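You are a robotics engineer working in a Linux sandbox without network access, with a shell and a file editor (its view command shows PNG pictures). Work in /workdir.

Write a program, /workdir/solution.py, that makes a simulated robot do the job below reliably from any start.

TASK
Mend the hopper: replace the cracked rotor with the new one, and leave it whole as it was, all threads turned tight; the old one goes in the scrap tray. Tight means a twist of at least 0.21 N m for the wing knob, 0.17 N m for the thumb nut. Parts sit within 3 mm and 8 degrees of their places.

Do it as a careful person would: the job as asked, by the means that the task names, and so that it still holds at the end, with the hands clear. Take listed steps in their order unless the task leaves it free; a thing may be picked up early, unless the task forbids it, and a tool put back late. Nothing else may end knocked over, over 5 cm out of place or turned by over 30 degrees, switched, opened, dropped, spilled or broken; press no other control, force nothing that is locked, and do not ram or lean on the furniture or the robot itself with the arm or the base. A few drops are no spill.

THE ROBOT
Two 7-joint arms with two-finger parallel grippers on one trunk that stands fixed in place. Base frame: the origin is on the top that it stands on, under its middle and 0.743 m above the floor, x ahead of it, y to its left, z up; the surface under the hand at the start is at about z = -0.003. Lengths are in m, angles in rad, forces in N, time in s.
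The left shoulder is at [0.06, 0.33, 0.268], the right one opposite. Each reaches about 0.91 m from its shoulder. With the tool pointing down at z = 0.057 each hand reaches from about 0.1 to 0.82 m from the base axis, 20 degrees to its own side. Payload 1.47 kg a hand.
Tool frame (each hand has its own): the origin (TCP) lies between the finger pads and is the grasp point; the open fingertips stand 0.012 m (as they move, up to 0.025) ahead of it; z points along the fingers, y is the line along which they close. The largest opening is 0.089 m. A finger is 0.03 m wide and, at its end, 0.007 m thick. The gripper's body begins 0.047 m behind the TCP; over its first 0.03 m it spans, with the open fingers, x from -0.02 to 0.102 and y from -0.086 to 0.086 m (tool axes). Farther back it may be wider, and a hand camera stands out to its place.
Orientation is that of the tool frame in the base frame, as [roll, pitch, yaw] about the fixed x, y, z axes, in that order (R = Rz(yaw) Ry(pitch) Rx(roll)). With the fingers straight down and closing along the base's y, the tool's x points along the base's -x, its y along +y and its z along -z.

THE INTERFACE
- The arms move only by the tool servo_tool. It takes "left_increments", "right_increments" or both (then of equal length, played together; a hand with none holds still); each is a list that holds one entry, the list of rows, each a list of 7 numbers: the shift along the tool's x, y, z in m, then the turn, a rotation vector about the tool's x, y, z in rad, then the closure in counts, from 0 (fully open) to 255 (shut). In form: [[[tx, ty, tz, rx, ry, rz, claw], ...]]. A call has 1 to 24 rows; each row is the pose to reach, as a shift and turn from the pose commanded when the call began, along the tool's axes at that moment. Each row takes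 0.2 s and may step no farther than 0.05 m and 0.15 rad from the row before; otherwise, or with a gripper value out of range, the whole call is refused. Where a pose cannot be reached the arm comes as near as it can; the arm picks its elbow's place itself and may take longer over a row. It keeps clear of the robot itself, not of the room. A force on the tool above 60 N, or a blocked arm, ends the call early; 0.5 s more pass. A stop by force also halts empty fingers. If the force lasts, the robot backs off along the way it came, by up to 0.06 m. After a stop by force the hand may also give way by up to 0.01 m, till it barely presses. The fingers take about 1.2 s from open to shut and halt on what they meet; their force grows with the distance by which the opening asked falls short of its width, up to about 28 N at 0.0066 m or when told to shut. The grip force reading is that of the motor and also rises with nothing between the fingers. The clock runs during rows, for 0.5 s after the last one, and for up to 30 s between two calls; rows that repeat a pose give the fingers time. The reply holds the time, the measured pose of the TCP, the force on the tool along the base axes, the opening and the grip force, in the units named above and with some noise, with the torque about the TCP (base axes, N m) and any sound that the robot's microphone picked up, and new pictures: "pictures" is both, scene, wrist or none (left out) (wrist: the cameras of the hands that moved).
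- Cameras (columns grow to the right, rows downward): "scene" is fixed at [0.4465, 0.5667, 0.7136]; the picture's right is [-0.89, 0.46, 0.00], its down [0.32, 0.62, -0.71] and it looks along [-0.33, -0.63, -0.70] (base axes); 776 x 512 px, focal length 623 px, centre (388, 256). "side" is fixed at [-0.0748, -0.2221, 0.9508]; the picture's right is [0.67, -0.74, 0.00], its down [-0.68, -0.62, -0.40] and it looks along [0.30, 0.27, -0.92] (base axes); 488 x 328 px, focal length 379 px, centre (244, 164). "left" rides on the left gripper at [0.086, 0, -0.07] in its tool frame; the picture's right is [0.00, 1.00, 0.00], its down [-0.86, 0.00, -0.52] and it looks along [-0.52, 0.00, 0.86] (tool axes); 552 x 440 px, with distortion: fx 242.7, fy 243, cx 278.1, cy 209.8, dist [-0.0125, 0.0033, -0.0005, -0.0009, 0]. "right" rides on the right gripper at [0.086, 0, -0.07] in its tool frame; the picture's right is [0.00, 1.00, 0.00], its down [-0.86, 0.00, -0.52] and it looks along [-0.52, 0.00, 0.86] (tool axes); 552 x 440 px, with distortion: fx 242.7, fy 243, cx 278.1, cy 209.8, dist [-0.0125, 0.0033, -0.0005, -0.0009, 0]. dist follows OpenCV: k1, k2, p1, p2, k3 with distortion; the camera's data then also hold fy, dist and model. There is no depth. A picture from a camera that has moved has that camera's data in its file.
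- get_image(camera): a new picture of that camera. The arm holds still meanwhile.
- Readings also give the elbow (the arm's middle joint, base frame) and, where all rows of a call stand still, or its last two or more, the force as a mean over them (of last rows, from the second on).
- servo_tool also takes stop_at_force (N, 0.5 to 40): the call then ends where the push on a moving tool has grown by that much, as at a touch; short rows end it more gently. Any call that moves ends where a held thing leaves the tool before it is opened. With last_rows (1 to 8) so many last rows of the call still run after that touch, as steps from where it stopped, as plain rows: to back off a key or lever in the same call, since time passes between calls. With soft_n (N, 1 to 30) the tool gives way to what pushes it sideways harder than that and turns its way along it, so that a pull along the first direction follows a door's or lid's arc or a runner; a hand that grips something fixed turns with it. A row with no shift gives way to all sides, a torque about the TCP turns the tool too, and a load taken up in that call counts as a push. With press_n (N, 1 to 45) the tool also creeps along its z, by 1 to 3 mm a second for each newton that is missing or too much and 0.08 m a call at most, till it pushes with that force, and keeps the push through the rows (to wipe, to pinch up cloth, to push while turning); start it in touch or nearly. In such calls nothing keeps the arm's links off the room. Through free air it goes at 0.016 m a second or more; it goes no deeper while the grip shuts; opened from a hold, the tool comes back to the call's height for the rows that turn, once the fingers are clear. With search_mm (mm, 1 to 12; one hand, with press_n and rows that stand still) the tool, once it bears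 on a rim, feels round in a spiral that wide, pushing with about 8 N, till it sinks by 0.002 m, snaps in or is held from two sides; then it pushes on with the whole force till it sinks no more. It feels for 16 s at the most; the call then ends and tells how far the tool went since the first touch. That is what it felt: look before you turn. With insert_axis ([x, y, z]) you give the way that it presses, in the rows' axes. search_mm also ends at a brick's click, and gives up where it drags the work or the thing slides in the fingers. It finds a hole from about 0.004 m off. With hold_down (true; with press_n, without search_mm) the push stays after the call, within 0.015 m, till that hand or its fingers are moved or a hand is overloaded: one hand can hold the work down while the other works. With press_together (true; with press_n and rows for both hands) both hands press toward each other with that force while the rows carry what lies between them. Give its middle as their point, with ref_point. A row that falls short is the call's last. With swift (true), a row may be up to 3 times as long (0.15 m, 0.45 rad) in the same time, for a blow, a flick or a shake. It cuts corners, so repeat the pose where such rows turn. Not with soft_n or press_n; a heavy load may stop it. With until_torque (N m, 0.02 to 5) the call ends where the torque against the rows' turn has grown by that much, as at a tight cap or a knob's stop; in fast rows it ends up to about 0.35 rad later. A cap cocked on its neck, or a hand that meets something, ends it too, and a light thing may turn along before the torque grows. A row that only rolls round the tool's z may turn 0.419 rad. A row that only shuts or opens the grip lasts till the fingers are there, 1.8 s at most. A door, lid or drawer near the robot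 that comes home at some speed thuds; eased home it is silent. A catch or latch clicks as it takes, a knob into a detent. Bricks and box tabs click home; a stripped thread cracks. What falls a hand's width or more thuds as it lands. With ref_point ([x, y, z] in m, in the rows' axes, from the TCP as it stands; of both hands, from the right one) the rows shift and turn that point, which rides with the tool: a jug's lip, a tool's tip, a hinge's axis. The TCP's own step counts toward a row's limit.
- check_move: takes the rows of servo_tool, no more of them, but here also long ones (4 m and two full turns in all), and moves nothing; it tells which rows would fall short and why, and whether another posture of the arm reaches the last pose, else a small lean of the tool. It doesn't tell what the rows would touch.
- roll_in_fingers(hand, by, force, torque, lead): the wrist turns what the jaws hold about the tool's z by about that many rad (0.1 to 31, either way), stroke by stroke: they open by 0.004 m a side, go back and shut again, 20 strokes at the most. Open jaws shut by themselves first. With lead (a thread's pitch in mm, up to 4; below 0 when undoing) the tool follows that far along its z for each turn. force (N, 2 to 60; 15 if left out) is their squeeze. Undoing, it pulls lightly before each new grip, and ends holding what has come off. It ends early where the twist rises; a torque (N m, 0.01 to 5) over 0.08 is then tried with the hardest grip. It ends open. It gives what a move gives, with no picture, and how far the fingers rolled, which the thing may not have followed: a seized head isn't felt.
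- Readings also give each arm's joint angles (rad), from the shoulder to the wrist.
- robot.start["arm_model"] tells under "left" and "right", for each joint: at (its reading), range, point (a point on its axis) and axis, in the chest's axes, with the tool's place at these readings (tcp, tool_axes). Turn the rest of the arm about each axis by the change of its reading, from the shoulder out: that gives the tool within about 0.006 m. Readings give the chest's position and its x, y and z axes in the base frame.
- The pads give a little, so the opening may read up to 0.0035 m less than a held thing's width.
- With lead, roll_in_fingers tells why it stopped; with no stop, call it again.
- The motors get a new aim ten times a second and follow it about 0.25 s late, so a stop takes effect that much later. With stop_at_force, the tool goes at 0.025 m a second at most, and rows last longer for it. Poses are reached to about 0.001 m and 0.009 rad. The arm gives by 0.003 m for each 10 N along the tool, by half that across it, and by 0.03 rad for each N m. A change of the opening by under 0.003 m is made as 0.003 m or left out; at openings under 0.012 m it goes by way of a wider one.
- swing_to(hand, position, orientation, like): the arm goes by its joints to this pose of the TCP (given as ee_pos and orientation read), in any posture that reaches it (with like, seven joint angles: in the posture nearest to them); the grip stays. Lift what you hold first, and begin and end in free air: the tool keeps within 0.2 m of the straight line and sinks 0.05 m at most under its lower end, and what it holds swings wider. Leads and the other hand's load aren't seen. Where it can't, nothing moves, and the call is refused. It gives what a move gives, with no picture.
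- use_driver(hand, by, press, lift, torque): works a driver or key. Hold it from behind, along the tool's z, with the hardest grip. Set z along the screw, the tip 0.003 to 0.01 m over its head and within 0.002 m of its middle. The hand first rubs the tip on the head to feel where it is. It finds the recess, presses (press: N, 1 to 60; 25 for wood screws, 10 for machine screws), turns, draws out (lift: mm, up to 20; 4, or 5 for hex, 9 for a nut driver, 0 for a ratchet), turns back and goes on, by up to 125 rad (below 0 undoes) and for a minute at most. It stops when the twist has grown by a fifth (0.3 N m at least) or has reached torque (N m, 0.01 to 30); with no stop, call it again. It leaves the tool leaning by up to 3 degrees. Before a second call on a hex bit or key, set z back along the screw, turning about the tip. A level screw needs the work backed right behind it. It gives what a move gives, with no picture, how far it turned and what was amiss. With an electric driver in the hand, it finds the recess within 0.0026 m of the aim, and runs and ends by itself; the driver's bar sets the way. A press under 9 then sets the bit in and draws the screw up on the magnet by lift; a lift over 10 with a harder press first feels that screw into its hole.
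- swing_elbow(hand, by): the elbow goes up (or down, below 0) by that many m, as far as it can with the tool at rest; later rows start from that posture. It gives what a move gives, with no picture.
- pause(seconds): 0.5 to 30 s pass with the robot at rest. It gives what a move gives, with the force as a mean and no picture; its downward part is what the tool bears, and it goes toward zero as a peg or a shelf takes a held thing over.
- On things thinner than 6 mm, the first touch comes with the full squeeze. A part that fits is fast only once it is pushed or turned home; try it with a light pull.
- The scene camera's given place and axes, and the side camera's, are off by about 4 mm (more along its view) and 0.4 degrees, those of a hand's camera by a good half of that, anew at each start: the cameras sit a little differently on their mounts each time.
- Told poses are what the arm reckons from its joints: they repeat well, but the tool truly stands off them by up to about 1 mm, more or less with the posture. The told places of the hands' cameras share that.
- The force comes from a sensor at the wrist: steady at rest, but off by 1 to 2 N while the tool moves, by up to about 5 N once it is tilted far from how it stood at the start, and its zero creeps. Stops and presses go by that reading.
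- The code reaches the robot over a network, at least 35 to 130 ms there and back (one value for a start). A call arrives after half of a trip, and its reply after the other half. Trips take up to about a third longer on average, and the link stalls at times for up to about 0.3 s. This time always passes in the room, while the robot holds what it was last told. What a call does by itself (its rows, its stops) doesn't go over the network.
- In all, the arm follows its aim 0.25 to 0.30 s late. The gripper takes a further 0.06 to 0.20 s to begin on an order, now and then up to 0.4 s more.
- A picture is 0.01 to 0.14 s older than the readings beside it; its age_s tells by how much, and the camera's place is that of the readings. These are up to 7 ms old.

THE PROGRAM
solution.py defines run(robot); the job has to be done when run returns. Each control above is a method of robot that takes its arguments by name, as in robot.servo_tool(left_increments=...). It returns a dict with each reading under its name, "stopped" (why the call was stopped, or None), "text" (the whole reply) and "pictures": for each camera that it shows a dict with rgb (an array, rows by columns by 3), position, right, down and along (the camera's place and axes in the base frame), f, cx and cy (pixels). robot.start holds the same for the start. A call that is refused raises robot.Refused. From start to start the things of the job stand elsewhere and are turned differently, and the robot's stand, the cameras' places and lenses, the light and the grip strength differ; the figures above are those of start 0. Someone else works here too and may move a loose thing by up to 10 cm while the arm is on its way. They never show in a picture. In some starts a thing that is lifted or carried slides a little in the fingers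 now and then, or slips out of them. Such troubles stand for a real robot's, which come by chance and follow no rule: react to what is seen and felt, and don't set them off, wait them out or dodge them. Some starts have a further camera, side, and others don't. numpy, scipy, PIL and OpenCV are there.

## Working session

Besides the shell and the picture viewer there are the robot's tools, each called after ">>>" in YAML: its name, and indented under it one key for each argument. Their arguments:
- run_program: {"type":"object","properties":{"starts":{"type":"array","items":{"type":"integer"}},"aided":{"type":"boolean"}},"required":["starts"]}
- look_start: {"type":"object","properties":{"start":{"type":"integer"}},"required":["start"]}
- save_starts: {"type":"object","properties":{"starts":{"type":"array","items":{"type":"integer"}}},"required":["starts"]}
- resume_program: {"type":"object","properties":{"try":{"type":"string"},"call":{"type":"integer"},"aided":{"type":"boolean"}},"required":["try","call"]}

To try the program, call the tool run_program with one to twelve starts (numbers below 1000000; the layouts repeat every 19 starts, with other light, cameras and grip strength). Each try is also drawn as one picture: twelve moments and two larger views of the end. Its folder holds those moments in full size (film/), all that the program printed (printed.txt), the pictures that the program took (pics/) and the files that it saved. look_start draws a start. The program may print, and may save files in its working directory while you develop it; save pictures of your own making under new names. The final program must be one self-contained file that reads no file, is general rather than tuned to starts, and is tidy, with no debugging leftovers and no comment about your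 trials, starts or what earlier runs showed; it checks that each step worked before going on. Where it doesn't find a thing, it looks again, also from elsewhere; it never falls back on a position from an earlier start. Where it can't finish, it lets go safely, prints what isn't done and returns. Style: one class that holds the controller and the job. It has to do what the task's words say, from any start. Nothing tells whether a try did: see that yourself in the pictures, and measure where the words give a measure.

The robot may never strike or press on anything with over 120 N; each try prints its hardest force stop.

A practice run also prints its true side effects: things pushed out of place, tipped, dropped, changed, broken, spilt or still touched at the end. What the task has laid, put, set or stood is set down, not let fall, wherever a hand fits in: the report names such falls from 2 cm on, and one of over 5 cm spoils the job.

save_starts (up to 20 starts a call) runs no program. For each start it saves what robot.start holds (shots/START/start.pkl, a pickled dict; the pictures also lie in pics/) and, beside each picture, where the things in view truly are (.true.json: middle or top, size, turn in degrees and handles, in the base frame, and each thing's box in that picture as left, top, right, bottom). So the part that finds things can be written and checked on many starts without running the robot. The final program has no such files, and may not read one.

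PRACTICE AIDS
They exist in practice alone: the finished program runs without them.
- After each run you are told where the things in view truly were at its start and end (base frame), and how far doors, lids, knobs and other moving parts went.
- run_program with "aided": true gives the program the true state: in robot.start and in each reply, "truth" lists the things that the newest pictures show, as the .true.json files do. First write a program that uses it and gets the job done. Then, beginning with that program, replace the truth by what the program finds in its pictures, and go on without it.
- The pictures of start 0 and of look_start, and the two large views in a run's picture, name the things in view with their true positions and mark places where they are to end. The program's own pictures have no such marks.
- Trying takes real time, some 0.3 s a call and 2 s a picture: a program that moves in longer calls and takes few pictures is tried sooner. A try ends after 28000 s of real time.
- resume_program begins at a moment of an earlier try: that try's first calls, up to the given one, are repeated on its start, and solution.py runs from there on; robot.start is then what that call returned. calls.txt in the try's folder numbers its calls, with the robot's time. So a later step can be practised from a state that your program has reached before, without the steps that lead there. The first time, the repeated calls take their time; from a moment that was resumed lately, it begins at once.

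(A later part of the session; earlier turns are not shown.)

```bash
cd /workdir && sed -n 860,1270p dev/core.py
```

```text
            if thing.pose is not None:
                solids, cos, sin = self.scale * thing.solids, abs(thing.pose[2, 2]), norm(thing.pose[2, :2])
                middles = apply(thing.pose, np.c_[solids[:, :2], solids[:, 3:5].mean(axis=1)])
                half, wide = (solids[:, 4] - solids[:, 3]) / 2, solids[:, 2] + solids[:, 7]
                up, out = half * cos + wide * sin, half * sin
                rows.append(np.c_[middles[:, :2], solids[:, 2] + out, middles[:, 2] - up,
                                  middles[:, 2] + up, solids[:, 5] - out, solids[:, 6:8],
                                  np.full(len(solids), heading_of(thing.pose))])
        return np.vstack(rows)

    def stand(self):
        """The robot's mast, and then the arms' pedestals, as solids."""
        mast = [solid(0.065, -1, 0.075), solid(0.04, -1, 0.12, at=(0.055, 0)), solid(0.03, -1, 2)]
        return np.array(mast + [solid(radius, -1, top, at=arm.points[0, :2])
                                for arm in self.arms.values()
                                for radius, top in ((0.06, 0.34), (0.085, 0.012))])

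    @staticmethod
    def on_map(grid, points):
        cells = (points[:, :2] - MAP_CORNER).T / MAP_STEP
        return ndimage.map_coordinates(grid, cells, order=1, mode="nearest")

    def gaps(self, hand, angles, opening=None, skip=()):
        """The distances from each piece of the arm, and of its load, to each obstacle.

        With an opening given, the hand is at work and its fingertips may skim what lies under them.
        """
        tool, points, axes = self.links(hand, angles)
        forearm = np.r_[np.linspace(points[3], points[5], 4), points[6:]]
        forearm[0] -= 0.095 * axes[3]  # the elbow bulges to one side
        balls = hand_balls(opening or self.read("finger_gap"))
        balls = np.r_[np.c_[apply(tool, balls[:, :3]), balls[:, 3]], np.c_[forearm, [0.045] * 5]]
        tips, fingers, forearm = slice(12), slice(18), slice(len(balls) - 5, len(balls))
        if self.held and not opening:
            load = apply(tool @ inv(self.grip), self.scale * self.held.outline[::2, [0, 1, 4]])
            balls = np.r_[balls, np.c_[load, np.full(len(load), 0.005)]]
        x, y = self.arms[hand].points[0, :2] * (1, -1)
        other_arm = [solid(0.13, PARK[1] - 0.03, 2, at=(PARK[0], y)), solid(0.07, 0.3, 2, at=(x, y)),
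                     solid(0.05, 0.22, 2, at=(x + 0.04, y + 0.075))]
        room = [solid(9, -1, self.table), solid(0, -1, 2, at=(0, WALL - 1), core=(9, 1))]
        solids = np.r_[self.stand(), other_arm, room, self.solids(self.all_but(self.held, *skip))]
        out, over = beside(balls[:, None], solids), balls[:, 2:3] - solids[:, 4]
        gaps = np.max([out - solids[:, 2], solids[:, 5] - out, over, solids[:, 3] - balls[:, 2:3]], 0)
        gaps[forearm, 3:7] = 1  # the robot itself keeps its arms off the pedestals
        if opening:
            gaps[tips][over[tips] > 0.0032] = 1
        if self.room is not None:
            heights = balls[:, 2] - self.table
            low = np.maximum(self.on_map(self.room, balls), heights - 0.015)
            slope = 0 if any(thing.astray for thing in self.things) else SLOPE  # walls don't lean
            tall = self.on_map(self.tall_room, balls[:, :2] - np.outer(heights, (slope, 0)))
            low[balls[:, 3] < 0.019] = 1
            tall[fingers] += 0.025 * bool(opening)
            gaps = np.c_[gaps, low, np.maximum(tall, heights - TALLEST)]
        return gaps - balls[:, 3:]

    def span(self, part, way, tool):
        """From and to which angle, counted the way that a part is turned, its strokes go."""
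        askew = way * ((heading_of(self.base.pose) - heading_of(tool) + np.pi / 2) % np.pi - np.pi / 2)
        return np.clip(part.thread.span, -part.thread.window - askew, part.thread.window - askew)

    def sweep(self, part, way, tool):
        """Between which angles the tool turns to do up (way 1) or undo (way -1) a part."""
        if not (way and part.thread):
            return 0, 0
        return way * (self.span(part, way, tool) + (0, part.thread.spare if way > 0 else 0))

    def rate(self, hand, tool, part=None, way=0, opening=0.045):
        """How well a pose suits for work, mostly by its clearance; with a way, on the hopper."""
        arm, angles = self.arms[hand], self.posture(hand, tool)
        if angles is None or self.barred(hand, tool):
            return -1
        sweep = self.sweep(part, way, tool)
        rolls = np.linspace(*sweep, 1 + int(np.ceil(np.ptp(sweep) / 0.42)))
        rolls = angles[6] + rolls * np.sign(arm.axes[6] @ arm.tool[:3, 2])
        if abs(rolls).max() > arm.limits[6, 1] - 0.02:
            return -1
        skip = [part, *self.hopper()] if way else [part]
        clear = min(self.gaps(hand, np.r_[angles[:6], roll], opening, skip).min() for roll in rolls)
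        score = min(AMPLE, clear, 5 * clear - 0.012)
        blinded = self.bowl.seated and apart(tool @ frame(EYE), self.base.pose) < 0.05
        stretch = max(0, norm(tool[:2, 3] - arm.points[0, :2]) - 0.62)
        turning = abs(angles[6] - self.reply[f"{hand}_joint angles"][6])
        cramp = np.ptp(part.thread.span) - np.ptp(self.span(part, way, tool)) if any(sweep) else 0
        wound = max(0, abs(rolls).max() - 2.6)
        return (score - 0.018 * (hand != "left") - 0.008 * blinded - 0.3 * stretch
                - 0.0005 * turning - 0.03 * cramp - 0.008 * wound)

    def grip_frame(self, part, grip, turn=0, lean=0):
        """The tool in the part's frame; it leans about the middle of where the pads touch."""
        offset, heading = grip
        tips = part.tip_height - (0 if part.seated else 1.5)
        pads = (0, offset * self.scale, tips * self.scale + 0.006 + 0.008 * abs(lean))
        return backed(spin(turn) @ downward(pads, heading) @ leaning(lean), TIP - 0.006)

    def choose_grasp(self, part, way=-1, prospects=None):
        """The best hand and grip. Prospects tell how well each of them suits the part's seat."""
        way = way if part.seated else 0
        turns = min(part.loose_turns, part.seat_turns, key=len) if way else part.loose_turns
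        leans = [0, 0.25, -0.25, 0.45, -0.45, 0.65, -0.65]
        if way or prospects:
            leans = leans[:3 if part is self.new else 1]
        best = None
        for lean in leans:
            if best and best.score > 0.02 - 0.02 * abs(lean):
                break
            for hand, (number, grip), turn in product(HANDS, enumerate(part.grips), turns):
                grip = self.grip_frame(part, grip, turn, lean)
                score = self.rate(hand, part.pose @ grip, part, way) - 0.02 * abs(lean)
                if prospects:
                    score = min(score, prospects[hand, number]) + 0.01 * score
                if best is None or score > best.score + 0.0002:
                    best = Record(score=score, hand=hand, grip=grip,
                                  opening=part.width * self.scale + 0.018,
                                  sweep=self.sweep(part, way, part.pose @ grip))
        return best

    def choose_pinch(self, part):
        """The best way to take a small part, however it lies, with a corner of the pads."""
        lines = ring(1, min(2 * part.symmetry, 24), [])[:, :2] @ part.pose[:3, :2].T
        lines = [*lines[abs(lines[:, 2]) < abs(lines[:, 2]).min() + 0.1]]
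        lines += [side * part.pose[:3, 2] for side in (1, -1) if abs(part.pose[2, 2]) < 0.2]
        cloud, plans = self.cloud(part, part.pose), []
        foot = (*self.middle(part)[:2], max(cloud[:, 2].min(), self.table) + 0.001)
        for hand, line, lean in product(HANDS, lines, (0, -0.15, -0.35, 0.3, 0.6, 0.9, LEANS[1])):
            side = np.copysign(1, lean)
            tool = (downward(foot, np.arctan2(-line[0], line[1]))
                    @ frame((0.0064 * lean - 0.005 * side, 0, 0), (0, lean, 0))
                    @ frame((side * PAD, 0, -TIP)))
            across = apply(inv(tool), cloud)[:, 1]
            tool = tool @ frame((0, (across.min() + across.max()) / 2, 0))
            plan = Record(score=1, hand=hand, grip=inv(part.pose) @ tool,
                          opening=np.ptp(across) + 0.011, sweep=(0, 0))
            for distance in (0, 0.015, 0.035, 0.07):
                if plan.score > -0.05:
                    score = self.rate(hand, backed(tool, distance), part, opening=plan.opening)
                    plan.score = min(plan.score, score, 0.004 + 0.1 * score)
            plan.score += 0.1 * plan.opening - 0.005 * self.rest(part, plan.grip)[0]
            plans.append(plan)
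        return max(plans, key=lambda plan: plan.score)

    def rest(self, part, grip):
        """How far a part held like this falls short of standing on the table, and its pose then."""
        balls, options = hand_balls(0.03), []
        tools = [leaning(np.pi + lean) for lean in np.linspace(*LEANS, 38)]
        upright = [frame()] if -grip[2, 2] > np.cos(LEANS[1] + 0.01) else []
        for pose in upright + [tool @ inv(grip) for tool in tools]:
            tool, foot = pose @ grip, self.cloud(part, pose)[:, 2].min()
            drop = max(0, foot - (apply(tool, balls[:, :3])[:, 2] - balls[:, 3]).min())
            flaw = tilt_of(pose) + 60 * drop + 0.1 * (1 + tool[2, 2])
            options.append((flaw, frame((*-pose[:2, 3], drop - foot)) @ pose))
        return min(options, key=lambda option: option[0])

    def barred(self, hand, tool):
        return any(hand == other and apart(pose, tool) < 0.03
                   and angle_between(pose, tool) < 0.18 for other, pose in self.out_of_reach)

    def best_turn(self, pose, turns, grip, *work):
        """Of the ways to turn a gripped part about the plumb line, the one that suits the arm best."""
        poses = [swivelled(pose, turn) for turn in turns]
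        scores = [self.rate(self.hand, pose @ grip, *work) for pose in poses]
        return max(scores), poses[np.argmax(np.array(scores) > max(scores) - 0.0002)]

    def room_at(self, points):
        """The level distances from points to whatever stands on the table."""
        solids = np.r_[self.stand(), self.solids(self.all_but(self.held))]
        known = (beside(points[:, None], solids) - solids[:, 2]).min(axis=1)
        return np.minimum(known, self.on_map(self.room, points))

    def free_spot(self, part, grip, hands):
        """A pose for a gripped part on bare table, near by and in easy reach of these hands."""
        spots = np.mgrid[0.2:0.56:0.02, -0.34:0.62:0.02].reshape(2, -1).T
        wanted, leeway = (0.09, 0.1) if part.astray and part.lumps else (0.04, 0.2)
        lack = np.maximum(wanted + self.radius(part) - self.room_at(spots), 0)
        cost = norm(spots - part.pose[:2, 3], axis=1) + 10 * lack
        for hand in hands:
            reach = norm(spots - self.arms[hand].points[0, :2], axis=1)
            cost += 10 * np.maximum(abs(reach - 0.46) - leeway, 0)
        ways = np.linspace(part.pose[:2, 3], spots, 20)
        for vessel in (self.bowl, self.tray):  # what slips out over them is hard to get back
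            cost += 0.4 * (norm(ways - vessel.pose[:2, 3], axis=2).min(axis=0) < 0.085)
        for _, failed in self.out_of_reach:
            cost += 0.4 * (norm(spots - failed[:2, 3], axis=1) < 0.08)
        options, (_, rest) = [], self.rest(part, grip)
        while len(options) < 300 and not any(score > 0.025 for score, _, _ in options):
            spot = spots[cost.argmin()]
            for turn in angles_round(12):
                pose = frame((*spot, self.table), (0, 0, turn)) @ rest
                room = self.room_at(apply(pose, self.scale * part.outline[:, [0, 1, 4]])).min()
                score = min(self.rate(self.hand, pose @ grip), 2 * room - 0.02)
                options.append((score, cost.min(), pose))
            cost[norm(spots - spot, axis=1) < 0.045] = np.inf
        return max(options, key=lambda option: option[0] - 0.03 * option[1])[2]

    # ---- Looking over the table ----

    def survey(self):
        """Find everything, each time afresh and from slightly other places."""
        self.room, self.table, self.arms["left"].mount = None, 0.0, frame()
        self.bare[:] = False
        for thing in self.things:
            thing.pose, thing.seated, thing.astray = None, False, False
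        for hand in HANDS:
            self.hand = hand
            self.move(at_least(self.tool(), 0.42))
        self.park()
        self.hand, offset = "left", spiral(self.surveys, 0.025)
        self.surveys += 1
        self.set_gap(FULL_GAP)
        views = self.look_round(offset @ downward(place, np.pi) for place in SURVEY)
        self.discover_hopper(views)
        self.discover_tray(views)
        self.discover_rotor(views)
        self.map_table(views)
        views += self.look_round(self.round_hopper())
        self.feel_table()
        self.calibrate(views, scale_doubt=0.02)
        self.discover_tray(views)
        self.discover_rotor(views)
        self.map_table(views)
        self.recover(self.new)

    def look_round(self, poses):
        pictures = []
        for pose in poses:
            self.travel(pose)
            pictures.append(self.picture())
        arm = self.arms[self.hand]
        if arm.white is None:
            upper = [view.rgb[:len(view.rgb) // 2:4, ::4].reshape(-1, 3) for view in pictures]
            arm.white = 2 * np.median(np.vstack(upper), axis=0).astype(np.float32)
        return [self.develop(view) for view in pictures]

    def round_hopper(self):
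        x, y = self.base.pose[:2, 3]
        heading = np.arctan2(*(self.arms[self.hand].points[0, :2] - (x, y))[::-1])
        for turn in (-1.6, 0, 1.6):
            poses = [downward((x, y, z), heading + turn + more)
                     for z in (0.2, 0.25, 0.3) for more in (0, 0.4, -0.4)]
            yield max(poses, key=lambda pose: round(self.rate(self.hand, pose), 2))

    def calibrate(self, views, scale_doubt=0.0):
        arm, before = self.arms[self.hand], [thing.pose for thing in self.things]
        doubt = ON_TABLE + CAMERA_DOUBT + [scale_doubt]
        if self.fit(self.hopper(), views, doubt, 12) < GOOD_MATCH:
            arm.mount = frame()
            self.restore(self.things, before)
            raise RuntimeError("the hopper does not match its pictures")
        arm.calibrated = True

    def assemble(self, pose, parts):
        self.base.pose, self.base.seated = pose, True
        for part in parts:
            part.pose, part.seated = self.seat(part), True

    def discover_hopper(self, views):
        """Find the bowl's rim, which tells the place and size, then how the hopper is turned."""
        rim = make_thing("rim", [self.bowl.outline[:60]], [], 360)
        found = []
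        for self.scale in np.arange(0.0009, 0.00122, 0.00004):
            rim.pose = frame((0.3, 0.05, self.table + self.scale * self.bowl.seat[2]))
            found.append((*self.candidates([rim], views, 0.4, 0.003)[0], self.scale))
        _, motion, self.scale = max(found, key=lambda candidate: candidate[0])
        self.assemble(frame((0.3, 0.05, self.table)) @ motion, (self.bowl, *self.nuts))
        self.shift(self.hopper(), self.candidates(self.hopper(), views, 0.006, 0.003)[0][1])
        doubt = [0.004, 0.004, 0.006, 0, 0, 0.1] + CAMERA_DOUBT + [0.04]
        if self.fit(self.hopper(), views, doubt, 8) < GOOD_MATCH:
            raise RuntimeError("the hopper is not to be seen")
        self.assemble(self.base.pose, (self.knob, self.old))
        self.table = self.base.pose[2, 3]

    def discover_tray(self, views):
        """The tray is the largest patch that is yellow in most views."""
        step, height = 0.0015, 0.022
        cells = np.moveaxis(np.mgrid[0:0.6:step, -0.5:0.6:step], 0, -1)
        patch = True
        for level in (0.008, height):
            layers = [self.flatten(view, cells, self.table + level) for view in views]
            yellow = sum(seen & (colours[..., YELLOW] > 0.2) for colours, seen in layers)
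            patch &= yellow > 0.6 * sum(seen for _, seen in layers)
        labels, _ = ndimage.label(ndimage.binary_opening(patch, iterations=2))
        areas = np.bincount(labels.ravel(), minlength=2)[1:] * step ** 2
        if areas.max() < 0.01:
            raise RuntimeError("the scrap tray is not to be seen")
        middle, sides, angle = cv2.minAreaRect(cells[labels == 1 + areas.argmax()].astype(np.float32))
        self.things = self.all_but(self.tray)
        self.tray = make_tray(*np.array([*sides, 2 * height]) / 2 / self.scale)
        self.tray.pose = frame((*middle, self.table)) @ spin(np.radians(angle))
        self.things.append(self.tray)

    def discover_rotor(self, views):
        if self.new.pose is None:
            self.new.pose = frame((0.25, 0.1, self.table))
        self.new.astray = self.search([self.new], views, 0.5) < GOOD_MATCH

    def map_table(self, views):
        """Bare table is smooth and grey over wide stretches, and adjoins the known things."""
        cells = MAP_CORNER + MAP_STEP * np.moveaxis(np.indices(MAP_CELLS), 0, -1)
        solids = np.r_[self.stand(), self.solids(self.things)]
        to_known = (beside(cells[:, :, None], solids) - solids[:, 2]).min(axis=2)
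        disc = cv2.getStructuringElement(cv2.MORPH_ELLIPSE, (21, 21))
        for view in views:
            grey, *tints = cv2.split(cv2.GaussianBlur(view.colours, (0, 0), 1.2))
            plain = cv2.morphologyEx(grey, cv2.MORPH_GRADIENT, np.ones((3, 3))) < 0.02
            plain &= np.abs(tints).max(axis=0) < 0.12 * grey ** 2
            stretches = ndimage.label(cv2.erode(cv2.medianBlur(plain * view.mask, 3), disc))[0]
            pixels = self.project(view, np.dstack([cells, np.full(MAP_CELLS, self.table)]))
            labels = self.sample(cv2.dilate(stretches.astype(np.uint16), disc), pixels, nearest=True)
            self.bare |= (labels > 0) & np.isin(labels, labels[to_known < 0.005])
        clutter = ndimage.binary_opening(~self.bare & (to_known > 0.025), iterations=2, border_value=1)
        tall = ndimage.binary_opening(clutter & (cells[..., 0] > 0.15), np.ones((13, 13)))
        distance = ndimage.distance_transform_edt
        self.room, self.tall_room = (MAP_STEP * (distance(~taken) - distance(taken))
                                     for taken in (clutter, tall))

    def feel_table(self):
        """Touch bare table with the shut fingers, and set everything at that height."""
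        self.set_gap(0.012)
        grip = downward((0, 0, TIP), 0)
        goal = self.free_spot(self.knob, grip, {self.hand}) @ grip
        self.travel(raised(goal, 0.04))
        if abs(self.touch_down(goal, 0.016)) > 0.015:
            raise RuntimeError("the table is not where it seems to be")
        rise = self.tool()[2, 3] - TIP - self.table
        self.table += rise
        for thing in self.things:
            thing.pose = raised(thing.pose, rise)

    # ---- Seeing ----

    def picture(self):
        self.note(self.robot.pause(seconds=0.5))
        self.arms[self.hand].weights.append(self.read("ft_force")[2])
        shot = self.robot.get_image(camera=self.hand)["pictures"][self.hand]
        camera = frame(shot["position"])
        camera[:3, :3] = np.transpose([shot["right"], shot["down"], shot["along"]])
        return Record(rgb=shot["rgb"], camera=camera, focal=(shot["f"], shot.get("fy", shot["f"])),
                      centre=(shot["cx"], shot["cy"]), lens=shot.get("dist", np.zeros(5)),
                      arm=self.arms[self.hand], tool=self.tool(), gap=self.read("finger_gap"))

    def develop(self, view):
        """Add to a picture its colour channels, and a mask of what the hand leaves in sight."""
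        red, green, blue = cv2.split(cv2.GaussianBlur(view.rgb / view.arm.white, (0, 0), 0.6))
        view.colours = np.dstack([np.sqrt((red + green + blue) / 3 + 0.02), blue - red,
                                  (red + green) / 2 - blue, red - (green + blue) / 2])
        mask, inner = np.ones(view.rgb.shape[:2], np.uint8), view.gap / 2 + 0.002
        tip = TIP - 0.0135 * (view.gap / FULL_GAP) ** 3.5
        blocks = [((-0.016, 0.016), (inner, inner + 0.006), (-0.02, tip)),
                  ((-0.016, 0.016), (inner, inner + 0.013), (-0.03, tip - 0.028)),
                  ((-0.018, 0.018), (inner, inner + 0.022), (-0.055, tip - 0.048)),
                  ((-0.02, 0.02), (0, 0.086), (-0.07, -0.044))]
        for side, block in product((1, -1), blocks):
            corners = self.project(view, apply(view.tool, np.array([*product(*block)]) * (1, side, 1)))
            cv2.fillConvexPoly(mask, cv2.convexHull(corners.round().astype(np.int32)), 0)
        view.mask = cv2.erode(mask, np.ones((5, 5)), borderValue=0)
        return view

    def snap(self):
        return self.develop(self.picture())

    @staticmethod
    def project(view, points, nudge=np.eye(4)):
        local = apply(inv(view.camera @ view.arm.mount @ nudge), points)
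        x, y = (local[..., axis] / np.maximum(local[..., 2], 0.01) for axis in (0, 1))
        k1, k2, p1, p2, k3 = view.lens
        square = np.minimum(x * x + y * y, 4)
        radial = 1 + square * (k1 + square * (k2 + square * k3))
        bent = [x * radial + 2 * p1 * x * y + p2 * (square + 2 * x * x),
                y * radial + 2 * p2 * x * y + p1 * (square + 2 * y * y)]
        return np.stack(bent, axis=-1) * view.focal + view.centre

    @staticmethod
    def sample(image, pixels, nearest=False):
        mode = cv2.INTER_NEAREST if nearest else cv2.INTER_LINEAR
        return cv2.remap(image, pixels.astype(np.float32), None, mode)

    def flatten(self, view, cells, height):
        """A picture's colours on a level grid, and which of its cells are in sight."""
        pixels = self.project(view, np.dstack([cells, np.full(cells.shape[:2], height)]))
        return self.sample(view.colours, pixels), self.sample(view.mask, pixels, nearest=True) > 0

    def all_but(self, *some):
        return [thing for thing in self.things if not any(thing is other for other in some)]

    def hopper(self):
        return [thing for thing in self.things if thing.seated]

    def radius(self, thing):
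        return self.scale * norm(thing.outline[:, :2], axis=1).max()

    def middle(self, part):
        return apply(part.pose, self.scale * np.array([0, 0, part.middle]))

    def cloud(self, part, pose):
        """Points all round a part."""
        profile = [(radius, height) for radius, *ends in part.solids[:, 2:5] for height in ends]
        clouds = [points for points, _ in part.lumps] or [lathed(*profile)]
        return apply(pose, self.scale * np.vstack(clouds))

    def shift(self, things, motion, growth=0.0):
        """Move things together, turning them about the foot of the first."""
        origin = things[0].pose[:3, 3].copy()
        for thing in things:
            spread = frame(growth * (thing.pose[:3, 3] - origin) - origin)
            thing.pose = frame(origin) @ motion @ spread @ thing.pose
        self.scale *= 1 + growth

    def outline(self, things):
        """Feet, tops and normals of the things' outlines in the base frame, colours and signs."""
        feet, tops = (np.vstack([apply(t.pose, self.scale * t.outline[:, [0, 1, column]])
                                 for t in things]) for column in (4, 5))
```

```bash
cd /workdir && sed -n 1270,1666p dev/core.py
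```

```text
                                 for t in things]) for column in (4, 5))
        normals = np.vstack([t.outline[:, 2:4] @ t.pose[:3, :2].T for t in things])
        colours, signs = np.vstack([t.outline[:, 6:] for t in things]).astype(int).T
        return feet, tops, normals, colours, signs

    def rims(self, thing, view):
        """Rows along an upright thing's outline: point, tangent, normal, top, colour, sign."""
        feet, tops, normals, colours, signs = self.outline([thing])
        facing = (normals * (view.camera[:3, 3] - tops)).sum(axis=1, keepdims=True) * thing.pose[2, 2] > 0
        return np.c_[np.where(facing, feet, tops), np.cross(thing.pose[:3, 2], normals), normals,
                     np.maximum(feet, tops)[:, 2], colours, signs]

    def silhouette(self, thing, view):
        """The same rows along the silhouette of a thing's lumps, however it lies."""
        sight = apply(inv(thing.pose), view.camera[:3, 3])
        rows, hulls = [], []
        for cloud, face in thing.lumps:
            if face and face * sight[2] < 0.4 * norm(sight):
                continue
            cloud = apply(thing.pose, self.scale * cloud)
            pixels = self.project(view, cloud).astype(np.float32)
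            order = cv2.convexHull(pixels, returnPoints=False).ravel()
            loop = np.r_[order, order[0]]
            run = np.r_[0, np.cumsum(norm(np.diff(pixels[loop], axis=0), axis=1))]
            shares = angles_round(12 if face else 32) / (2 * np.pi)
            points, ahead = (np.transpose([np.interp((shares + more) * run[-1], run, values)
                                           for values in cloud[loop].T]) for more in (0.01, 0.011))
            normals = (points - cloud.mean(axis=0)) * (-100 if face else 100)
            rows.append(np.c_[points, 1e4 * (ahead - points), normals, points[:, 2],
                              np.tile((thing.colour, 1, face), (len(points), 1))])
            hulls += [] if face else [pixels[order]]
        rows = np.vstack(rows)
        free = [max(cv2.pointPolygonTest(hull, pixel, True) for hull in hulls) < 0.1
                for pixel in self.project(view, rows[:, :3]).tolist()]
        return rows[free | (rows[:, -1] != 0), :-1]

    def hidden(self, points, tops, eye, but=()):
        """Which points lie behind a solid that is taller than their own edge."""
        solids = self.solids(t for t in self.all_but(*but) if t.pose is not None and not t.astray)
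        slopes = (eye - points)[:, :2] / np.maximum(eye[2] - points[:, 2:], 1e-3)
        levels = np.linspace(solids[:, 3], solids[:, 4], 4)[:, None]
        rises = np.maximum(np.minimum(levels, eye[2]) - points[:, 2:], 0.002)
        out = beside(points[:, None, :2] + rises[..., None] * slopes[:, None], solids)
        return ((solids[:, 4] > tops[:, None] + 0.0025) & (out.min(axis=0) < solids[:, 2] + 0.001)
                & (out.max(axis=0) > solids[:, 5])).any(axis=1)

    def match(self, things, view, reach):
        """For each point of the outlines, the edge in the picture within reach (pixels) of it."""
        rows = np.vstack([(self.silhouette if t.lumps else self.rims)(t, view) for t in things])
        points, tangents, normals = np.split(rows[:, :9], 3, axis=1)
        colours, signs = rows[:, 10:].astype(int).T
        pixels = self.project(view, points)
        along = self.project(view, points + 1e-4 * tangents) - pixels
        along /= norm(along, axis=1, keepdims=True) + 1e-12
        across = along[:, ::-1] * (1, -1)
        outward = self.project(view, points + 1e-4 * normals) - pixels
        across *= np.sign((across * outward).sum(axis=1, keepdims=True))
        seen = self.sample(view.mask, pixels[None], nearest=True)[0] > 0
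        seen &= ~self.hidden(points, rows[:, 9], view.camera[:3, 3], [t for t in things if t.lumps])

        offsets, each = np.arange(-reach - 1.5, reach + 1.51, 0.5), np.arange(len(points))
        lines = pixels[:, None] + offsets[:, None] * across[:, None]
        profiles = sum(self.sample(view.colours, lines + side * along[:, None])
                       for side in (-1, 0, 1)) / 3
        steps, offsets = profiles[:, :-4] - profiles[:, 4:], offsets[3:-3]
        steps = np.where(signs[:, None], steps[each, :, colours] * signs[:, None],
                         np.hypot(steps[..., GREY], 0.4 * steps[..., YELLOW]))
        before, here, after = steps[:, :-2], steps[:, 1:-1], steps[:, 2:]
        peaks = np.where((here >= before) & (here > after) & (here > 0.02), here, 0)
        best = each, np.argmax(np.sqrt(peaks) / (1 + (offsets / reach) ** 2), axis=1)
        bend = np.minimum(before[best] - 2 * here[best] + after[best], -1e-6)
        miss = offsets[best[1]] + 0.25 * np.clip((before[best] - after[best]) / bend, -1, 1)
        return Record(view=view, points=points, across=across, seen=seen, miss=miss,
                      edges=pixels + miss[:, None] * across,
                      weights=seen * peaks[best] / (peaks[best] + 0.04))

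    def fit(self, things, views, doubt, reach=6):
        """Move things together till their outlines lie on edges; give the share that does.

        The doubt may go on, after the pose, with the camera's mount and the scale.
        """
        doubt = np.r_[doubt, np.zeros(13 - len(doubt))]
        units = np.diag(doubt)[doubt > 0]
        total = np.zeros(len(units))
        for reach in np.geomspace(reach, 2, 5):
            matches = [self.match(things, view, reach) for view in views]
            origin = things[0].pose[:3, 3]
            misses = self.misses(matches, origin, np.zeros(13))
            slopes = np.transpose([(self.misses(matches, origin, 1e-3 * unit) - misses) / 1e-3
                                   for unit in units])
            strengths = np.concatenate([match.weights for match in matches])
            step = np.zeros(len(units))
            for width in np.geomspace(reach / 2, max(0.4, reach / 8), 10):
                weighted = slopes.T * strengths / (1 + ((misses + slopes @ step) / width) ** 2)
                step = -np.linalg.solve(weighted @ slopes + np.eye(len(units)), weighted @ misses + total)
            total += step
            change = step @ units
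            self.shift(things, frame(change[:3], change[3:6]), change[12])
            views[0].arm.mount = views[0].arm.mount @ frame(change[6:9], change[9:12])
        matches = [self.match(things, view, 2) for view in views]
        slack = 2 if things[0] is self.tray else 0.9
        hits = sum(((match.weights > 0) & (abs(match.miss) < slack)).sum() for match in matches)
        return hits / max(sum(match.seen.sum() for match in matches), 25)

    def misses(self, matches, origin, change):
        motion, nudge = frame(origin + change[:3], change[3:6]), frame(change[6:9], change[9:12])
        misses = []
        for match in matches:
            points = apply(motion, (1 + change[12]) * (match.points - origin))
            misses.append(((self.project(match.view, points, nudge) - match.edges) * match.across).sum(1))
        return np.concatenate(misses)

    def candidates(self, things, views, span, step=0.002):
        """The level motions, up to span, that lay the outlines best along edges, with scores."""
        _, tops, normals, colours, _ = self.outline(things)
        origin = things[0].pose[:3, 3]
        spokes, normals = (tops - origin)[:, :2] @ (1, 1j) / step, normals[:, :2] @ (1, 1j)
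        rim, half = int(abs(spokes).max()) + 2, int(span / step)
        cells = origin[:2] + step * (np.moveaxis(np.indices([2 * (rim + half) + 1] * 2), 0, -1) - rim - half)
        layers, layer_of = np.unique(np.c_[tops[:, 2].round(3), colours], axis=0, return_inverse=True)
        fields = np.zeros((len(layers), *cells.shape[:2]), np.complex64)
        for (field, (height, colour)), view in product(zip(fields, layers), views):
            flat, seen = self.flatten(view, cells, height)
            down, right = np.gradient(cv2.GaussianBlur(flat[..., int(colour)], (0, 0), 1))
            slope = (down + 1j * right) * ndimage.binary_erosion(seen, iterations=2)
            field += slope ** 2 / (abs(slope) ** 2 + 0.015 ** 2)
        count = int(np.ceil(2 * np.pi / things[0].symmetry * rim / 2))
        turns = (np.arange(count) - count // 2) * 2 * np.pi / things[0].symmetry / count
        scores = np.zeros((count, 2 * half + 1, 2 * half + 1), np.float32)
        for score, rotor in zip(scores, np.exp(1j * turns)):
            for layer, spoke, normal in zip(layer_of.ravel(), spokes * rotor, normals * rotor):
                row, column = rim + round(spoke.real), rim + round(spoke.imag)
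                window = fields[layer, row:row + len(score), column:column + len(score)]
                score += (window * np.complex64(np.conj(normal) ** 2)).real
        best = scores.max(axis=0)
        peaks = np.argwhere(best == ndimage.maximum_filter(best, 9))
        peaks = sorted(map(tuple, peaks), key=lambda peak: -best[peak])[:5]
        return [(best[peak], frame((*step * (np.array(peak) - half), 0))
                 @ spin(turns[scores[:, peak[0], peak[1]].argmax()])) for peak in peaks]

    def search(self, things, views, span):
        """Put things where they match best within span, if they match well; give how well."""
        before = [thing.pose for thing in things]
        best = self.fit(things, views, ON_TABLE) * self.plausible(things[0])
        poses = [thing.pose for thing in things]
        if best < 0.7:
            self.restore(things, before)
            for _, motion in self.candidates(things, views, span):
                self.restore(things, before)
                self.shift(things, motion)
                quality = self.fit(things, views, ON_TABLE)
                if quality > best and self.plausible(things[0]):
                    best, poses = quality, [thing.pose for thing in things]
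        self.restore(things, poses if best >= GOOD_MATCH else before)
        return best

    @staticmethod
    def restore(things, poses):
        for thing, pose in zip(things, poses):
            thing.pose = pose

    def plausible(self, thing):
        """A thing is neither sunk in the table nor where its twin is known to be."""
        twins = [other for other in self.all_but(thing) if other.pose is not None
                 and np.array_equal(other.outline, thing.outline)]
        return (self.cloud(thing, thing.pose)[:, 2].min() > self.table - 0.004
                and all(apart(twin.pose, thing.pose) > 1.8 * self.radius(thing) for twin in twins))

    def locate(self, thing, *views):
        """Bring the place of a thing, or of the hopper that it sits on, up to date."""
        if not thing.seated:
            return self.search([thing], views, 0.12) >= GOOD_MATCH
        plain = [part for part in self.hopper() if part is not self.knob]
        knob = inv(self.base.pose) @ self.knob.pose
        if self.search(plain, views, 0.12) < GOOD_MATCH:
            return False
        for part in (self.base, self.bowl):
            if self.bowl.seated:
                self.fit([part], views, 0.1 * np.array(ON_TABLE), 3)
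        if self.knob.seated:
            self.knob.pose = self.base.pose @ knob
        if thing is self.knob:
            self.shows(thing, *views)
        return True

    def shows(self, part, *views):
        """Tell whether a seated part is to be seen in its place, and measure the knob's turn."""
        place = part.pose
        turns = sorted(np.arange(-5, 7) * np.pi / 12, key=abs) if part is self.knob else [0]
        quality = self.best_of(part, views, [place @ spin(turn) for turn in turns], ON_TABLE)
        there = quality >= FAIR_MATCH and apart(part.pose, place) < 0.0025
        part.pose = place @ spin(there * (part is self.knob) * heading_of(inv(place) @ part.pose))
        return there

    def best_of(self, thing, views, guesses, doubt, reach=6):
        """Fit a thing from several first guesses; leave it at the best, and give how good it is."""
        results = []
        for thing.pose in guesses:
            quality = self.fit([thing], views, doubt, reach)
            results.append((quality * self.plausible(thing), thing.pose))
        quality, thing.pose = max(results, key=lambda result: result[0])
        return quality

    def see_held(self, view):
        """Measure how the held part sits in the fingers; it may have slid or tipped in them.

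        One view doesn't tell how far off a small part is, so one that has slid counts as astray.
        """
        part = self.held
        turns = (0, 0.18, -0.18, 0.36, -0.36) if part.symmetry < 100 else (0,)
        guesses = [part.pose @ spin(turn) for turn in turns]
        quality, pose = self.best_of(part, [view], guesses, ON_TABLE), part.pose
        slid = quality < 0.35 or apart(pose, guesses[0]) > 0.003
        part.astray |= bool(slid and part.lumps)
        if slid or not part.lumps:
            pads = backed(view.tool, 0.006 - TIP)
            tilts = (0, 0.2, -0.2, 0.4, -0.4) if quality < FAIR_MATCH else (0,)
            slides = [pads @ frame((x, 0, z), (0, tilt, 0)) @ inv(pads) for tilt in tilts
                      for x in (0, 0.005, -0.005, 0.01, -0.01) for z in (0, 0.007)]
            guesses = [pose] + [slide @ guess for slide in slides for guess in guesses]
            freely = self.best_of(part, [view], guesses, IN_HAND, 10)
            change = inv(pose) @ part.pose
            off_level = abs(change[2, 3]) > 0.002 or tilt_of(change) > 0.055
            if freely > quality + (0 if off_level and not part.lumps else 0.2):
                quality, pose = freely, part.pose
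        if quality >= FAIR_MATCH:
            self.grip = inv(pose) @ view.tool
        part.pose = view.tool @ inv(self.grip)

    # ---- Finding what is lost ----

    def glances(self, hand, poses):
        """Views from those of the poses that the hand gets to."""
        for pose in poses:
            load = self.held
            try:
                self.use(hand)
                if not load:
                    self.set_gap(FULL_GAP)
                self.travel(pose)
            except (RuntimeError, self.robot.Refused):
                if load:
                    raise
            else:
                yield self.snap()

    def lookouts(self, thing, hand):
        """Wide views, first round where a thing last was, as far out as the hand has room."""
        for (x, y, z), heading in product([(*thing.pose[:2, 3], 0.28), *SURVEY], (np.pi, 1, -1)):
            places = np.linspace((x, y, z), (*MIDDLE, z), 5)
            poses = [downward(place, heading + turn) for place in places for turn in (0, 0.4, -0.4)]
            clear = (pose for pose in poses if self.rate(hand, pose, opening=FULL_GAP) > 0.005)
            yield from self.glances(hand, islice(clear, 1))

    def find(self, thing):
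        if not any(self.locate(thing, view) for view in self.lookouts(thing, self.hand)):
            if thing is self.base or thing is self.tray:
                raise RuntimeError(f"the {thing.name} is not to be seen")
            self.lose(thing, f"the {thing.name} is not to be seen")

    def track_down(self, part, needed=True):
        """Find out where and how a part lies if it is astray; tell whether that is known."""
        tried = []
        for place in self.leads(part) if part.astray else ():
            if len(tried) < 8 and all(norm(place - other) > 0.04 for other in tried):
                tried.append(place)
                if self.examine(part, place):
                    return True
        if part.astray and needed:
            raise RuntimeError(f"the {part.name} is not to be seen")
        return not part.astray

    def leads(self, part):
        """Where a stray part last was, then wherever it seems to show in wide views."""
        last, views = part.pose, []
        yield self.middle(part)
        for hand in HANDS:
            for view in self.lookouts(part, hand):
                views.append(view)
                self.map_table([view])
                if part.lumps:
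                    yield from self.sightings(part, views)
                    continue
                part.pose = frame((*view.tool[:2, 3], self.table))
                if self.search([part], [view], 0.25) >= GOOD_MATCH:
                    yield self.middle(part)
                part.pose = last
        yield from self.sightings(part, views, least=1)

    def examine(self, part, place):
        """Try to make out how a part lies, at or near a place; if it is far off, go closer."""
        found = False
        for _ in range(3):
            views, last = self.look_at(place, part), part.pose
            if views and norm(place[:2] - self.base.pose[:2, 3]) < 0.14:
                self.locate(self.base, *views)
            guesses = self.guesses(part, place, views) if views else []
            if not guesses or self.best_of(part, views, guesses, FALLEN, 10) < GOOD_MATCH:
                part.pose = last
                break
            found = True
            if norm(self.middle(part) - place) < 0.04:
                break
            place = self.middle(part)
        if found:
            self.take_stock(part)
        return found

    def look_at(self, place, part):
        """Up to three close views of a place from different sides, by the hand that gets there."""
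        around = apply(frame(place), self.scale * lathed((12, 0))[::3])
        for hand in HANDS:
            options = []
            for heading, lean, distance in product(angles_round(12), (-0.2, 0.3), (0.07, 0.12, 0.18)):
                pose = backed(downward(place, heading) @ leaning(lean), distance + self.radius(part))
                eye = apply(pose, np.array(EYE))
                blind = self.hidden(around, around[:, 2], eye).mean()
                if self.rate(hand, pose, opening=FULL_GAP) > 0.01 * (hand == "left"):
                    options.append((distance + 0.3 * blind + 0.05 * lean, heading, pose))
            chosen = []
            for _, heading, pose in sorted(options, key=lambda option: option[0]):
                if all(np.cos(heading - other) < 0.6 for other, _ in chosen):
                    chosen.append((heading, pose))
            if len(chosen) > 1:
                return [*islice(self.glances(hand, [pose for _, pose in chosen]), 3)]
        return []

    def sightings(self, part, views, least=2):
        """Places over the table where lines of sight to a part's colour meet, the best first."""
        rays = np.array([ray for view in views for ray in self.patches(part, view)]).reshape(-1, 6)
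        eyes, ways, levels, places = rays[:, :3], rays[:, 3:], np.arange(0, 0.1, 0.002), []
        solids = self.solids(self.all_but(part))
        for eye, way in zip(eyes, ways):
            points = eye + np.outer((self.table + levels - eye[2]) / way[2], way)
            misses = norm(np.cross(points[:, None] - eyes, ways), axis=2) / self.radius(part)
            support = np.exp(-4 * misses ** 2).sum(axis=1) - abs(levels - 0.01)
            place, level = points[support.argmax()], levels[support.argmax()]
            borne = level < 0.025 or (beside(place, solids) - solids[:, 2]).min() < 0.01
            if support.max() > least - 0.6 and level > 0.003 and borne and place[0] > -0.03:
                places.append((support.max(), place))
        return [place for _, place in sorted(places, key=lambda place: -place[0])]

    def patches(self, part, view):
        """Lines of sight to the patches of a part's colour and size that are no known thing."""
        tints = view.colours[..., 1:] / view.colours[..., :1] ** 2 * (1, 1.25, 1)
        tinted = view.mask * (tints.argmax(axis=2) + 1 == part.colour) * (tints.max(axis=2) > 0.3)
        for other in self.all_but(part):
            if other.colour == part.colour:
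                feet, tops, normals, _, _ = self.outline([other])
                pixels = self.project(view, np.r_[feet, tops] + 0.008 * np.r_[normals, normals])
                cv2.fillConvexPoly(tinted, cv2.convexHull(pixels.round().astype(np.int32)), 0)
        _, _, boxes, middles = cv2.connectedComponentsWithStats(cv2.medianBlur(tinted, 3))
        camera = view.camera @ view.arm.mount
        for area, middle in zip(boxes[1:, cv2.CC_STAT_AREA], middles[1:]):
            way = camera[:3, :3] @ (*(middle - view.centre) / view.focal, 1)
            depth = (camera[2, 3] - self.table) / max(-way[2], 1e-6)
            if 0.6 < np.sqrt(area) * depth / view.focal[0] / self.radius(part) < 4 and depth < 0.7:
                yield np.r_[camera[:3, 3], way / norm(way)]

    def guesses(self, part, place, views):
        """Poses in which a part may have come to rest near a place."""
        if part.lumps:
            tilts = [leaning(np.pi / 2)] + [frame(turn=(n * np.pi / 4, 0, 0)) for n in (0, 1, 2, 4)]
            return [backed(frame(middle, (0, 0, turn)) @ tilt, part.middle * self.scale)
                    for middle in self.sightings(part, views)[:2]
                    for tilt, turn in product(tilts, angles_round(12))]
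        tilts = [frame(turn=tilt * spin(turn)[:3, 0]) for tilt in (0.25, 0.55) for turn in angles_round(8)]
        found = []
        for level, tilt in product((0.002, 0.012, 0.025, 0.04, 0.055, 0.07), [frame(), *tilts]):
            part.pose = frame((*place[:2], self.table + level)) @ tilt
            if self.cloud(part, part.pose)[:, 2].min() > self.table - 0.01:
                start = part.pose
                for score, motion in self.candidates([part], views, 0.1, 0.003)[:2]:
                    part.pose = start
                    self.shift([part], motion)
                    found.append((score * self.plausible(part), part.pose))
        return [pose for _, pose in sorted(found, key=lambda guess: -guess[0])[:10]]

    def take_stock(self, part):
        """A part that is upright on its seat, or in the open, is no longer astray."""
        if tilt_of(part.pose) > 0.008 / self.radius(part) ** 0.75:
            return
        thread, proud, offset = part.thread, self.proud(part), inv(self.seat(part)) @ part.pose
        length = thread.length * self.scale if thread else 0
        square = np.cos(part.symmetry * heading_of(offset)) > np.cos(part.symmetry * 0.1)
        floor = self.table + 0.004 * (apart(part.pose, self.tray.pose) < 0.05)
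        if norm(offset[:2, 3]) < 0.003 and -0.003 < proud < length + 0.0025 and (thread or square):
            if thread:
                thread.engaged = thread.turns * np.clip(1 - proud / length, 0, 1)
            part.pose, part.seated, part.astray = self.seat(part), True, False
        elif abs(part.pose[2, 3] - floor) < 0.003:
            part.pose = frame((*part.pose[:2, 3], floor), (0, 0, heading_of(part.pose)))
            part.astray = bool(part.lumps) and self.choose_grasp(part).score < 0


def run(robot):
    HopperMender(robot).mend()
```

```bash
cd /workdir && cat dev/debug.py && cat dev/build.sh && cat dev/drop.py && cat dev/sm.py
```

```text
# ======== development layer ========
import pickle, time, os, sys, traceback
NAMES = {'hopper': 'hopper base', 'bowl': 'hopper bowl', 'new rotor': 'rotor'}
_print = print
def print(*a):
    open('log.txt', 'a').write('PRINT ' + ' '.join(map(str, a)) + '\n')
    if a[0].startswith(('Not done', 'The hopper')): _print(a[0][:50])
class Spy:
    def __init__(s, robot): s.r, s.start, s.Refused, s.n, s.m, s.truth, s.last = robot, robot.start, robot.Refused, 0, None, [], None
    def __getattr__(s, name):
        def call(**kw):
            if s.n > 2500: raise SystemError('watchdog')
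            s.n += 1; who = [f.name for f in traceback.extract_stack()[:-1] if f.name not in ('play', 'move', 'picture', 'snap', 'wrapped')][-1]
            try: r = getattr(s.r, name)(**kw)
            except s.Refused as e: s.m.log(f'  !! {name} refused: {e}'); raise
            h = s.m.hand
            if name == 'get_image': s.truth = r.get('truth', [])
            elif name == 'check_move':
                if 'every row' not in r['text']: s.m.log('  !! check ' + r['text'][:300].replace('\n', ' | '))
            elif name != 'pause':
                st = (r['stopped'] or '').replace('stopped in row', 'SR').replace('the force on the tool changed by as much as was asked', 'force').replace(f' ({h} hand)', '').split('; the commanded')[0]
                ex = [l for l in r['text'].split('\n') if l and not l.startswith(('left_', 'right_', 'stops so', 'chest', 't:', 'stopped', 'head', 'hardest press')) and 'joints allow' not in l]
                R = Rotation.from_euler('xyz', r[h + '_orientation']).as_matrix()
                s.m.log(f"  #{s.n} {r['t']:.0f}s {who} {h[0]} {(np.array(r[h+'_ee_pos'])*1000).round(1).tolist()} y{np.degrees(heading_of(R)):.0f} F{r[h+'_ft_force']} Tz{r[h+'_torque'][2]} g{r[h+'_finger_gap']*1000:.1f}/{r[h+'_gripper_force']} q{r[h+'_joint angles'][2]:.1f}/{r[h+'_joint angles'][6]:.1f} {st} {'!! ' + str(ex) if ex else ''}".replace(', ', ','))
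            return r
        return call
class Dev(HopperMender):
    def __init__(s, robot):
        super().__init__(robot); robot.m = s; s.nview = 0
    def log(s, t):
        with open('log.txt', 'a') as f: f.write(t + '\n')
    def state(s): return {k: v for k, v in s.__dict__.items() if k not in ('robot', 'reply')}
    def attempt(s, text, step, *a):
        s.log(f'== {text} (call {s.robot.n})'); pickle.dump(s.state(), open(f'state_{s.robot.n}.pkl', 'wb'))
        def wrapped(*a):
            try: step(*a)
            except (RuntimeError, s.robot.Refused) as e: s.log(f'!! TROUBLE {e}'); raise
        return super().attempt(text, wrapped, *a)
    def picture(s):
        v = super().picture(); s.nview += 1; v.n = s.nview; v.truth = s.robot.truth
        os.makedirs('v', exist_ok=True); d = dict(v.__dict__); d['rgb'] = cv2.imencode('.png', v.rgb)[1]
        pickle.dump((s.state(), d), open(f'v/{v.n}.pkl', 'wb')); return v
    def err(s, t, v):
        T = [x for x in v.truth if x['name'] == NAMES.get(t.name, t.name) and 'centre' in x]
        if not T: return f'{t.name} at {(t.pose[:3,3]*1000).round()} no truth'
        hgt = t.solids[:, 4].max() * s.scale if t.name != 'wing knob' else 19.7 * s.scale; c = apply(t.pose, np.array([0, 0, hgt / 2]))
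        x = min(T, key=lambda x: norm(c - x['centre'])); p = 360 / t.symmetry
        return f"{t.name} err {((c - x['centre'])*1000).round(1).tolist()} {(np.degrees(heading_of(t.pose)) - x['yaw'] + p/2) % p - p/2:.1f}d tilt {np.degrees(np.arccos(min(1,t.pose[2,2]))):.0f}/{x['tilt']}".replace(', ', ',')
    def fit(s, things, views, *a, **k):
        q = super().fit(things, views, *a, **k); s.qs = getattr(s, 'qs', []) + [round(float(q), 2)]; return q
    def locate(s, t, v, *a, **k):
        s.qs = []; p = t.pose; ok = super().locate(t, v, *a, **k)
        s.log(f" v{v.n} locate {'' if ok else '!! FAILED '}{s.err(t, v)} moved {apart(p, t.pose)*1000:.1f} q{s.qs[:12]}"); return ok
    def see_held(s, v, *a, **k):
        s.qs = []; g = s.grip; r = super().see_held(v, *a, **k); d = (inv(s.grip) - inv(g))[:3, 3]
        s.log(f" v{v.n} held {s.err(s.held, v)} slid {(d*1000).round(1).tolist()} q{s.qs[0]}/{max(s.qs)}/{len(s.qs)}"); return r
    def calibrate(s, views, *a, **k):
        s.qs = []; super().calibrate(views, *a, **k); m = s.arms[s.hand].mount
        s.log(f" cal {s.hand} {s.err(s.base, views[-1])} q{s.qs} table {s.table*1000:.1f} s {s.scale*1000:.3f} mount {(m[:3,3]*1000).round(1)} {np.degrees(turn_of(m)).round(2)}")
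    def wrench(s, *a):
        t = super().wrench(*a); s.log(' twists ' + ' '.join(f'{x*100:.0f}' for x in t)); return t
    def lower_to(s, h):
        r = super().lower_to(h); s.log(f" lower {r*1000:.1f}"); return r
    def choose_grasp(s, part, *a, **k):
        p = super().choose_grasp(part, *a, **k); T = part.pose @ p.grip
        s.log(f" plan {part.name} {p.hand} score {p.score*1000:.0f} head {np.degrees(heading_of(T)):.0f} lean {np.degrees(np.arccos(np.clip(-T[2,2],-1,1))):.0f}"); return p
    def choose_pinch(s, part):
        p = super().choose_pinch(part); T = part.pose @ p.grip; f, R = s.rest(part, p.grip); lean = lambda T: np.degrees(np.arctan2(T[2, 0], -T[2, 2]))
        s.log(f" pinch {part.name} {p.hand} score {p.score*1000:.0f} head {np.degrees(heading_of(T)):.0f} lean {lean(T):.0f}>{lean(R @ p.grip):.0f} tilt {np.degrees(tilt_of(R)):.0f} w{p.opening*1000:.0f}"); return p
    def develop(s, v): s.robot.last = v; return super().develop(v)
    def examine(s, part, place):
        s.qs = []; n = s.nview; t = time.process_time(); ok = super().examine(part, place)
        s.log(f" v{n+1}-{s.nview} examine {(place*1000).round()} {'' if ok else 'NOT '}{s.err(part, s.robot.last)} q{max(s.qs[-10:] or [0])} seated {int(part.seated)} astray {int(part.astray)} {time.process_time()-t:.0f}s"); return ok
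    def track_down(s, part, **k):
        if part.astray: pickle.dump(s.state(), open(f'state_{s.robot.n}.pkl', 'wb')); s.log(f' track {s.robot.n}')
        return super().track_down(part, **k)
def resumed(robot, path):
    spy = Spy(robot); m = Dev.__new__(Dev); m.__dict__.update(pickle.load(open(path, 'rb'))); m.robot, m.reply, spy.m = spy, robot.start, m
    spy.n = int(path.split('_')[-1][:-4]); return m
def run(robot):
    m = Dev(Spy(robot))
    try: m.mend(); m.log('END ' + str([(t['name'], t['centre'], t['tilt']) for c in ('scene', 'left') for t in robot.get_image(camera=c).get('truth', []) if t.get('tilt', 0) > 3]))
    except Exception: m.log(traceback.format_exc()); raise
#!/bin/bash
cd /workdir; cat dev/core.py dev/debug.py $@ > solution.py; python -m py_compile solution.py; python -m pyflakes dev/core.py 2>/dev/null
class Dev(Dev):
    """lets parts fall at random moments"""
    def attempt(s, text, step, *a):
        rng = np.random.default_rng(int(abs(s.robot.start['left_ee_pos'][0]) * 1e4) + s.robot.n)
        odds = {'thumb nut': 0.6, 'wing knob': 0.6, 'bowl': 0.3}.get(a[0].name, 0.5) if a else 0
        s.drop = Record(n=rng.integers(0, 4), share=rng.uniform(0.3, 1), tilt=rng.uniform(-0.14, 0.14, 2), kick=rng.uniform(-0.012, 0.012, 2)) if rng.uniform() < odds else None
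        return super().attempt(text, step, *a)
    def move(s, goal, *a, **k):
        d = getattr(s, 'drop', None)
        if d and s.held and 'stop_at_force' not in k:
            d.n -= 1
            if d.n < 0 or goal[2, 3] < s.tool()[2, 3] - 0.005:
                s.drop = None; way = inv(s.tool()) @ goal
                super().move(s.tool() @ frame(d.share * way[:3, 3], d.share * turn_of(way)), *a, **k)
                s.log(f'DROP {s.held.name} at {(s.held.pose[:3, 3] * 1000).round()}'); f = 1 if s.held.lumps else 0.4
                s.play([frame((*d.kick * f * i / 2, 0), (*d.tilt * f * i * 0.7, 0)) for i in (1, 2)], gaps=s.read('finger_gap') + 0.02)
                s.play([frame()] * 3); s.set_gap(0)
        return super().move(goal, *a, **k)
"""sm.py NNN : compact summary of a batch"""
import sys,glob,re
for f in sorted(glob.glob(f'/workdir/runs/{sys.argv[1]}*/log.txt'),key=lambda f:int(re.findall(r'start(\d+)',f)[0])):
    L=open(f).read().split('\n'); out=[]; n=0
    for l in L:
        k=re.match(r'  #(\d+)',l); n=k[1] if k else n
        if l.startswith('!! TROUBLE'): out.append(l[11:].replace('the ','')[:38])
        elif 'heard' in l: out.append(f'#{n} '+l.split('heard')[1][:12])
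        elif 'refused' in l or 'out of reach,' in l or 'Error' in l or 'leant' in l or 'Letting go' in l or l.startswith('DROP'): out.append(f'#{n} '+l.split('!!')[-1][:60])
        elif l.startswith('END') and l!='END []': out.append(l)
        k=re.search(r'(v\d+) held (.*) err (\S+) (\S+)d tilt (\S+) slid (\[.*\]) (.*)',l)
        if k and (max(map(abs,eval(k[3])))>1.9 or max(map(abs,eval(k[6])))>2.5): out.append(' '.join(k.groups()).replace(', ',','))
    o=[]
    for x in out:
        if o and o[-1][0]==x: o[-1][1]+=1
        else: o.append([x,1])
    tw=[l.split()[1:] for l in L if l.startswith(' twists')]; tw=[t for t in tw if max(map(int,t[-6:]))>8]
    print(re.findall(r'start(\d+)',f)[0]+':','; '.join(x+(f' x{c}' if c>1 else '') for x,c in o[:14]))
    if len(sys.argv)>2: print('    low',' '.join(l.split()[1] for l in L if l.startswith(' lower'))[:150],'| tw',' / '.join(f'({len(t)}) '+' '.join(t[-5:]) for t in tw))
```

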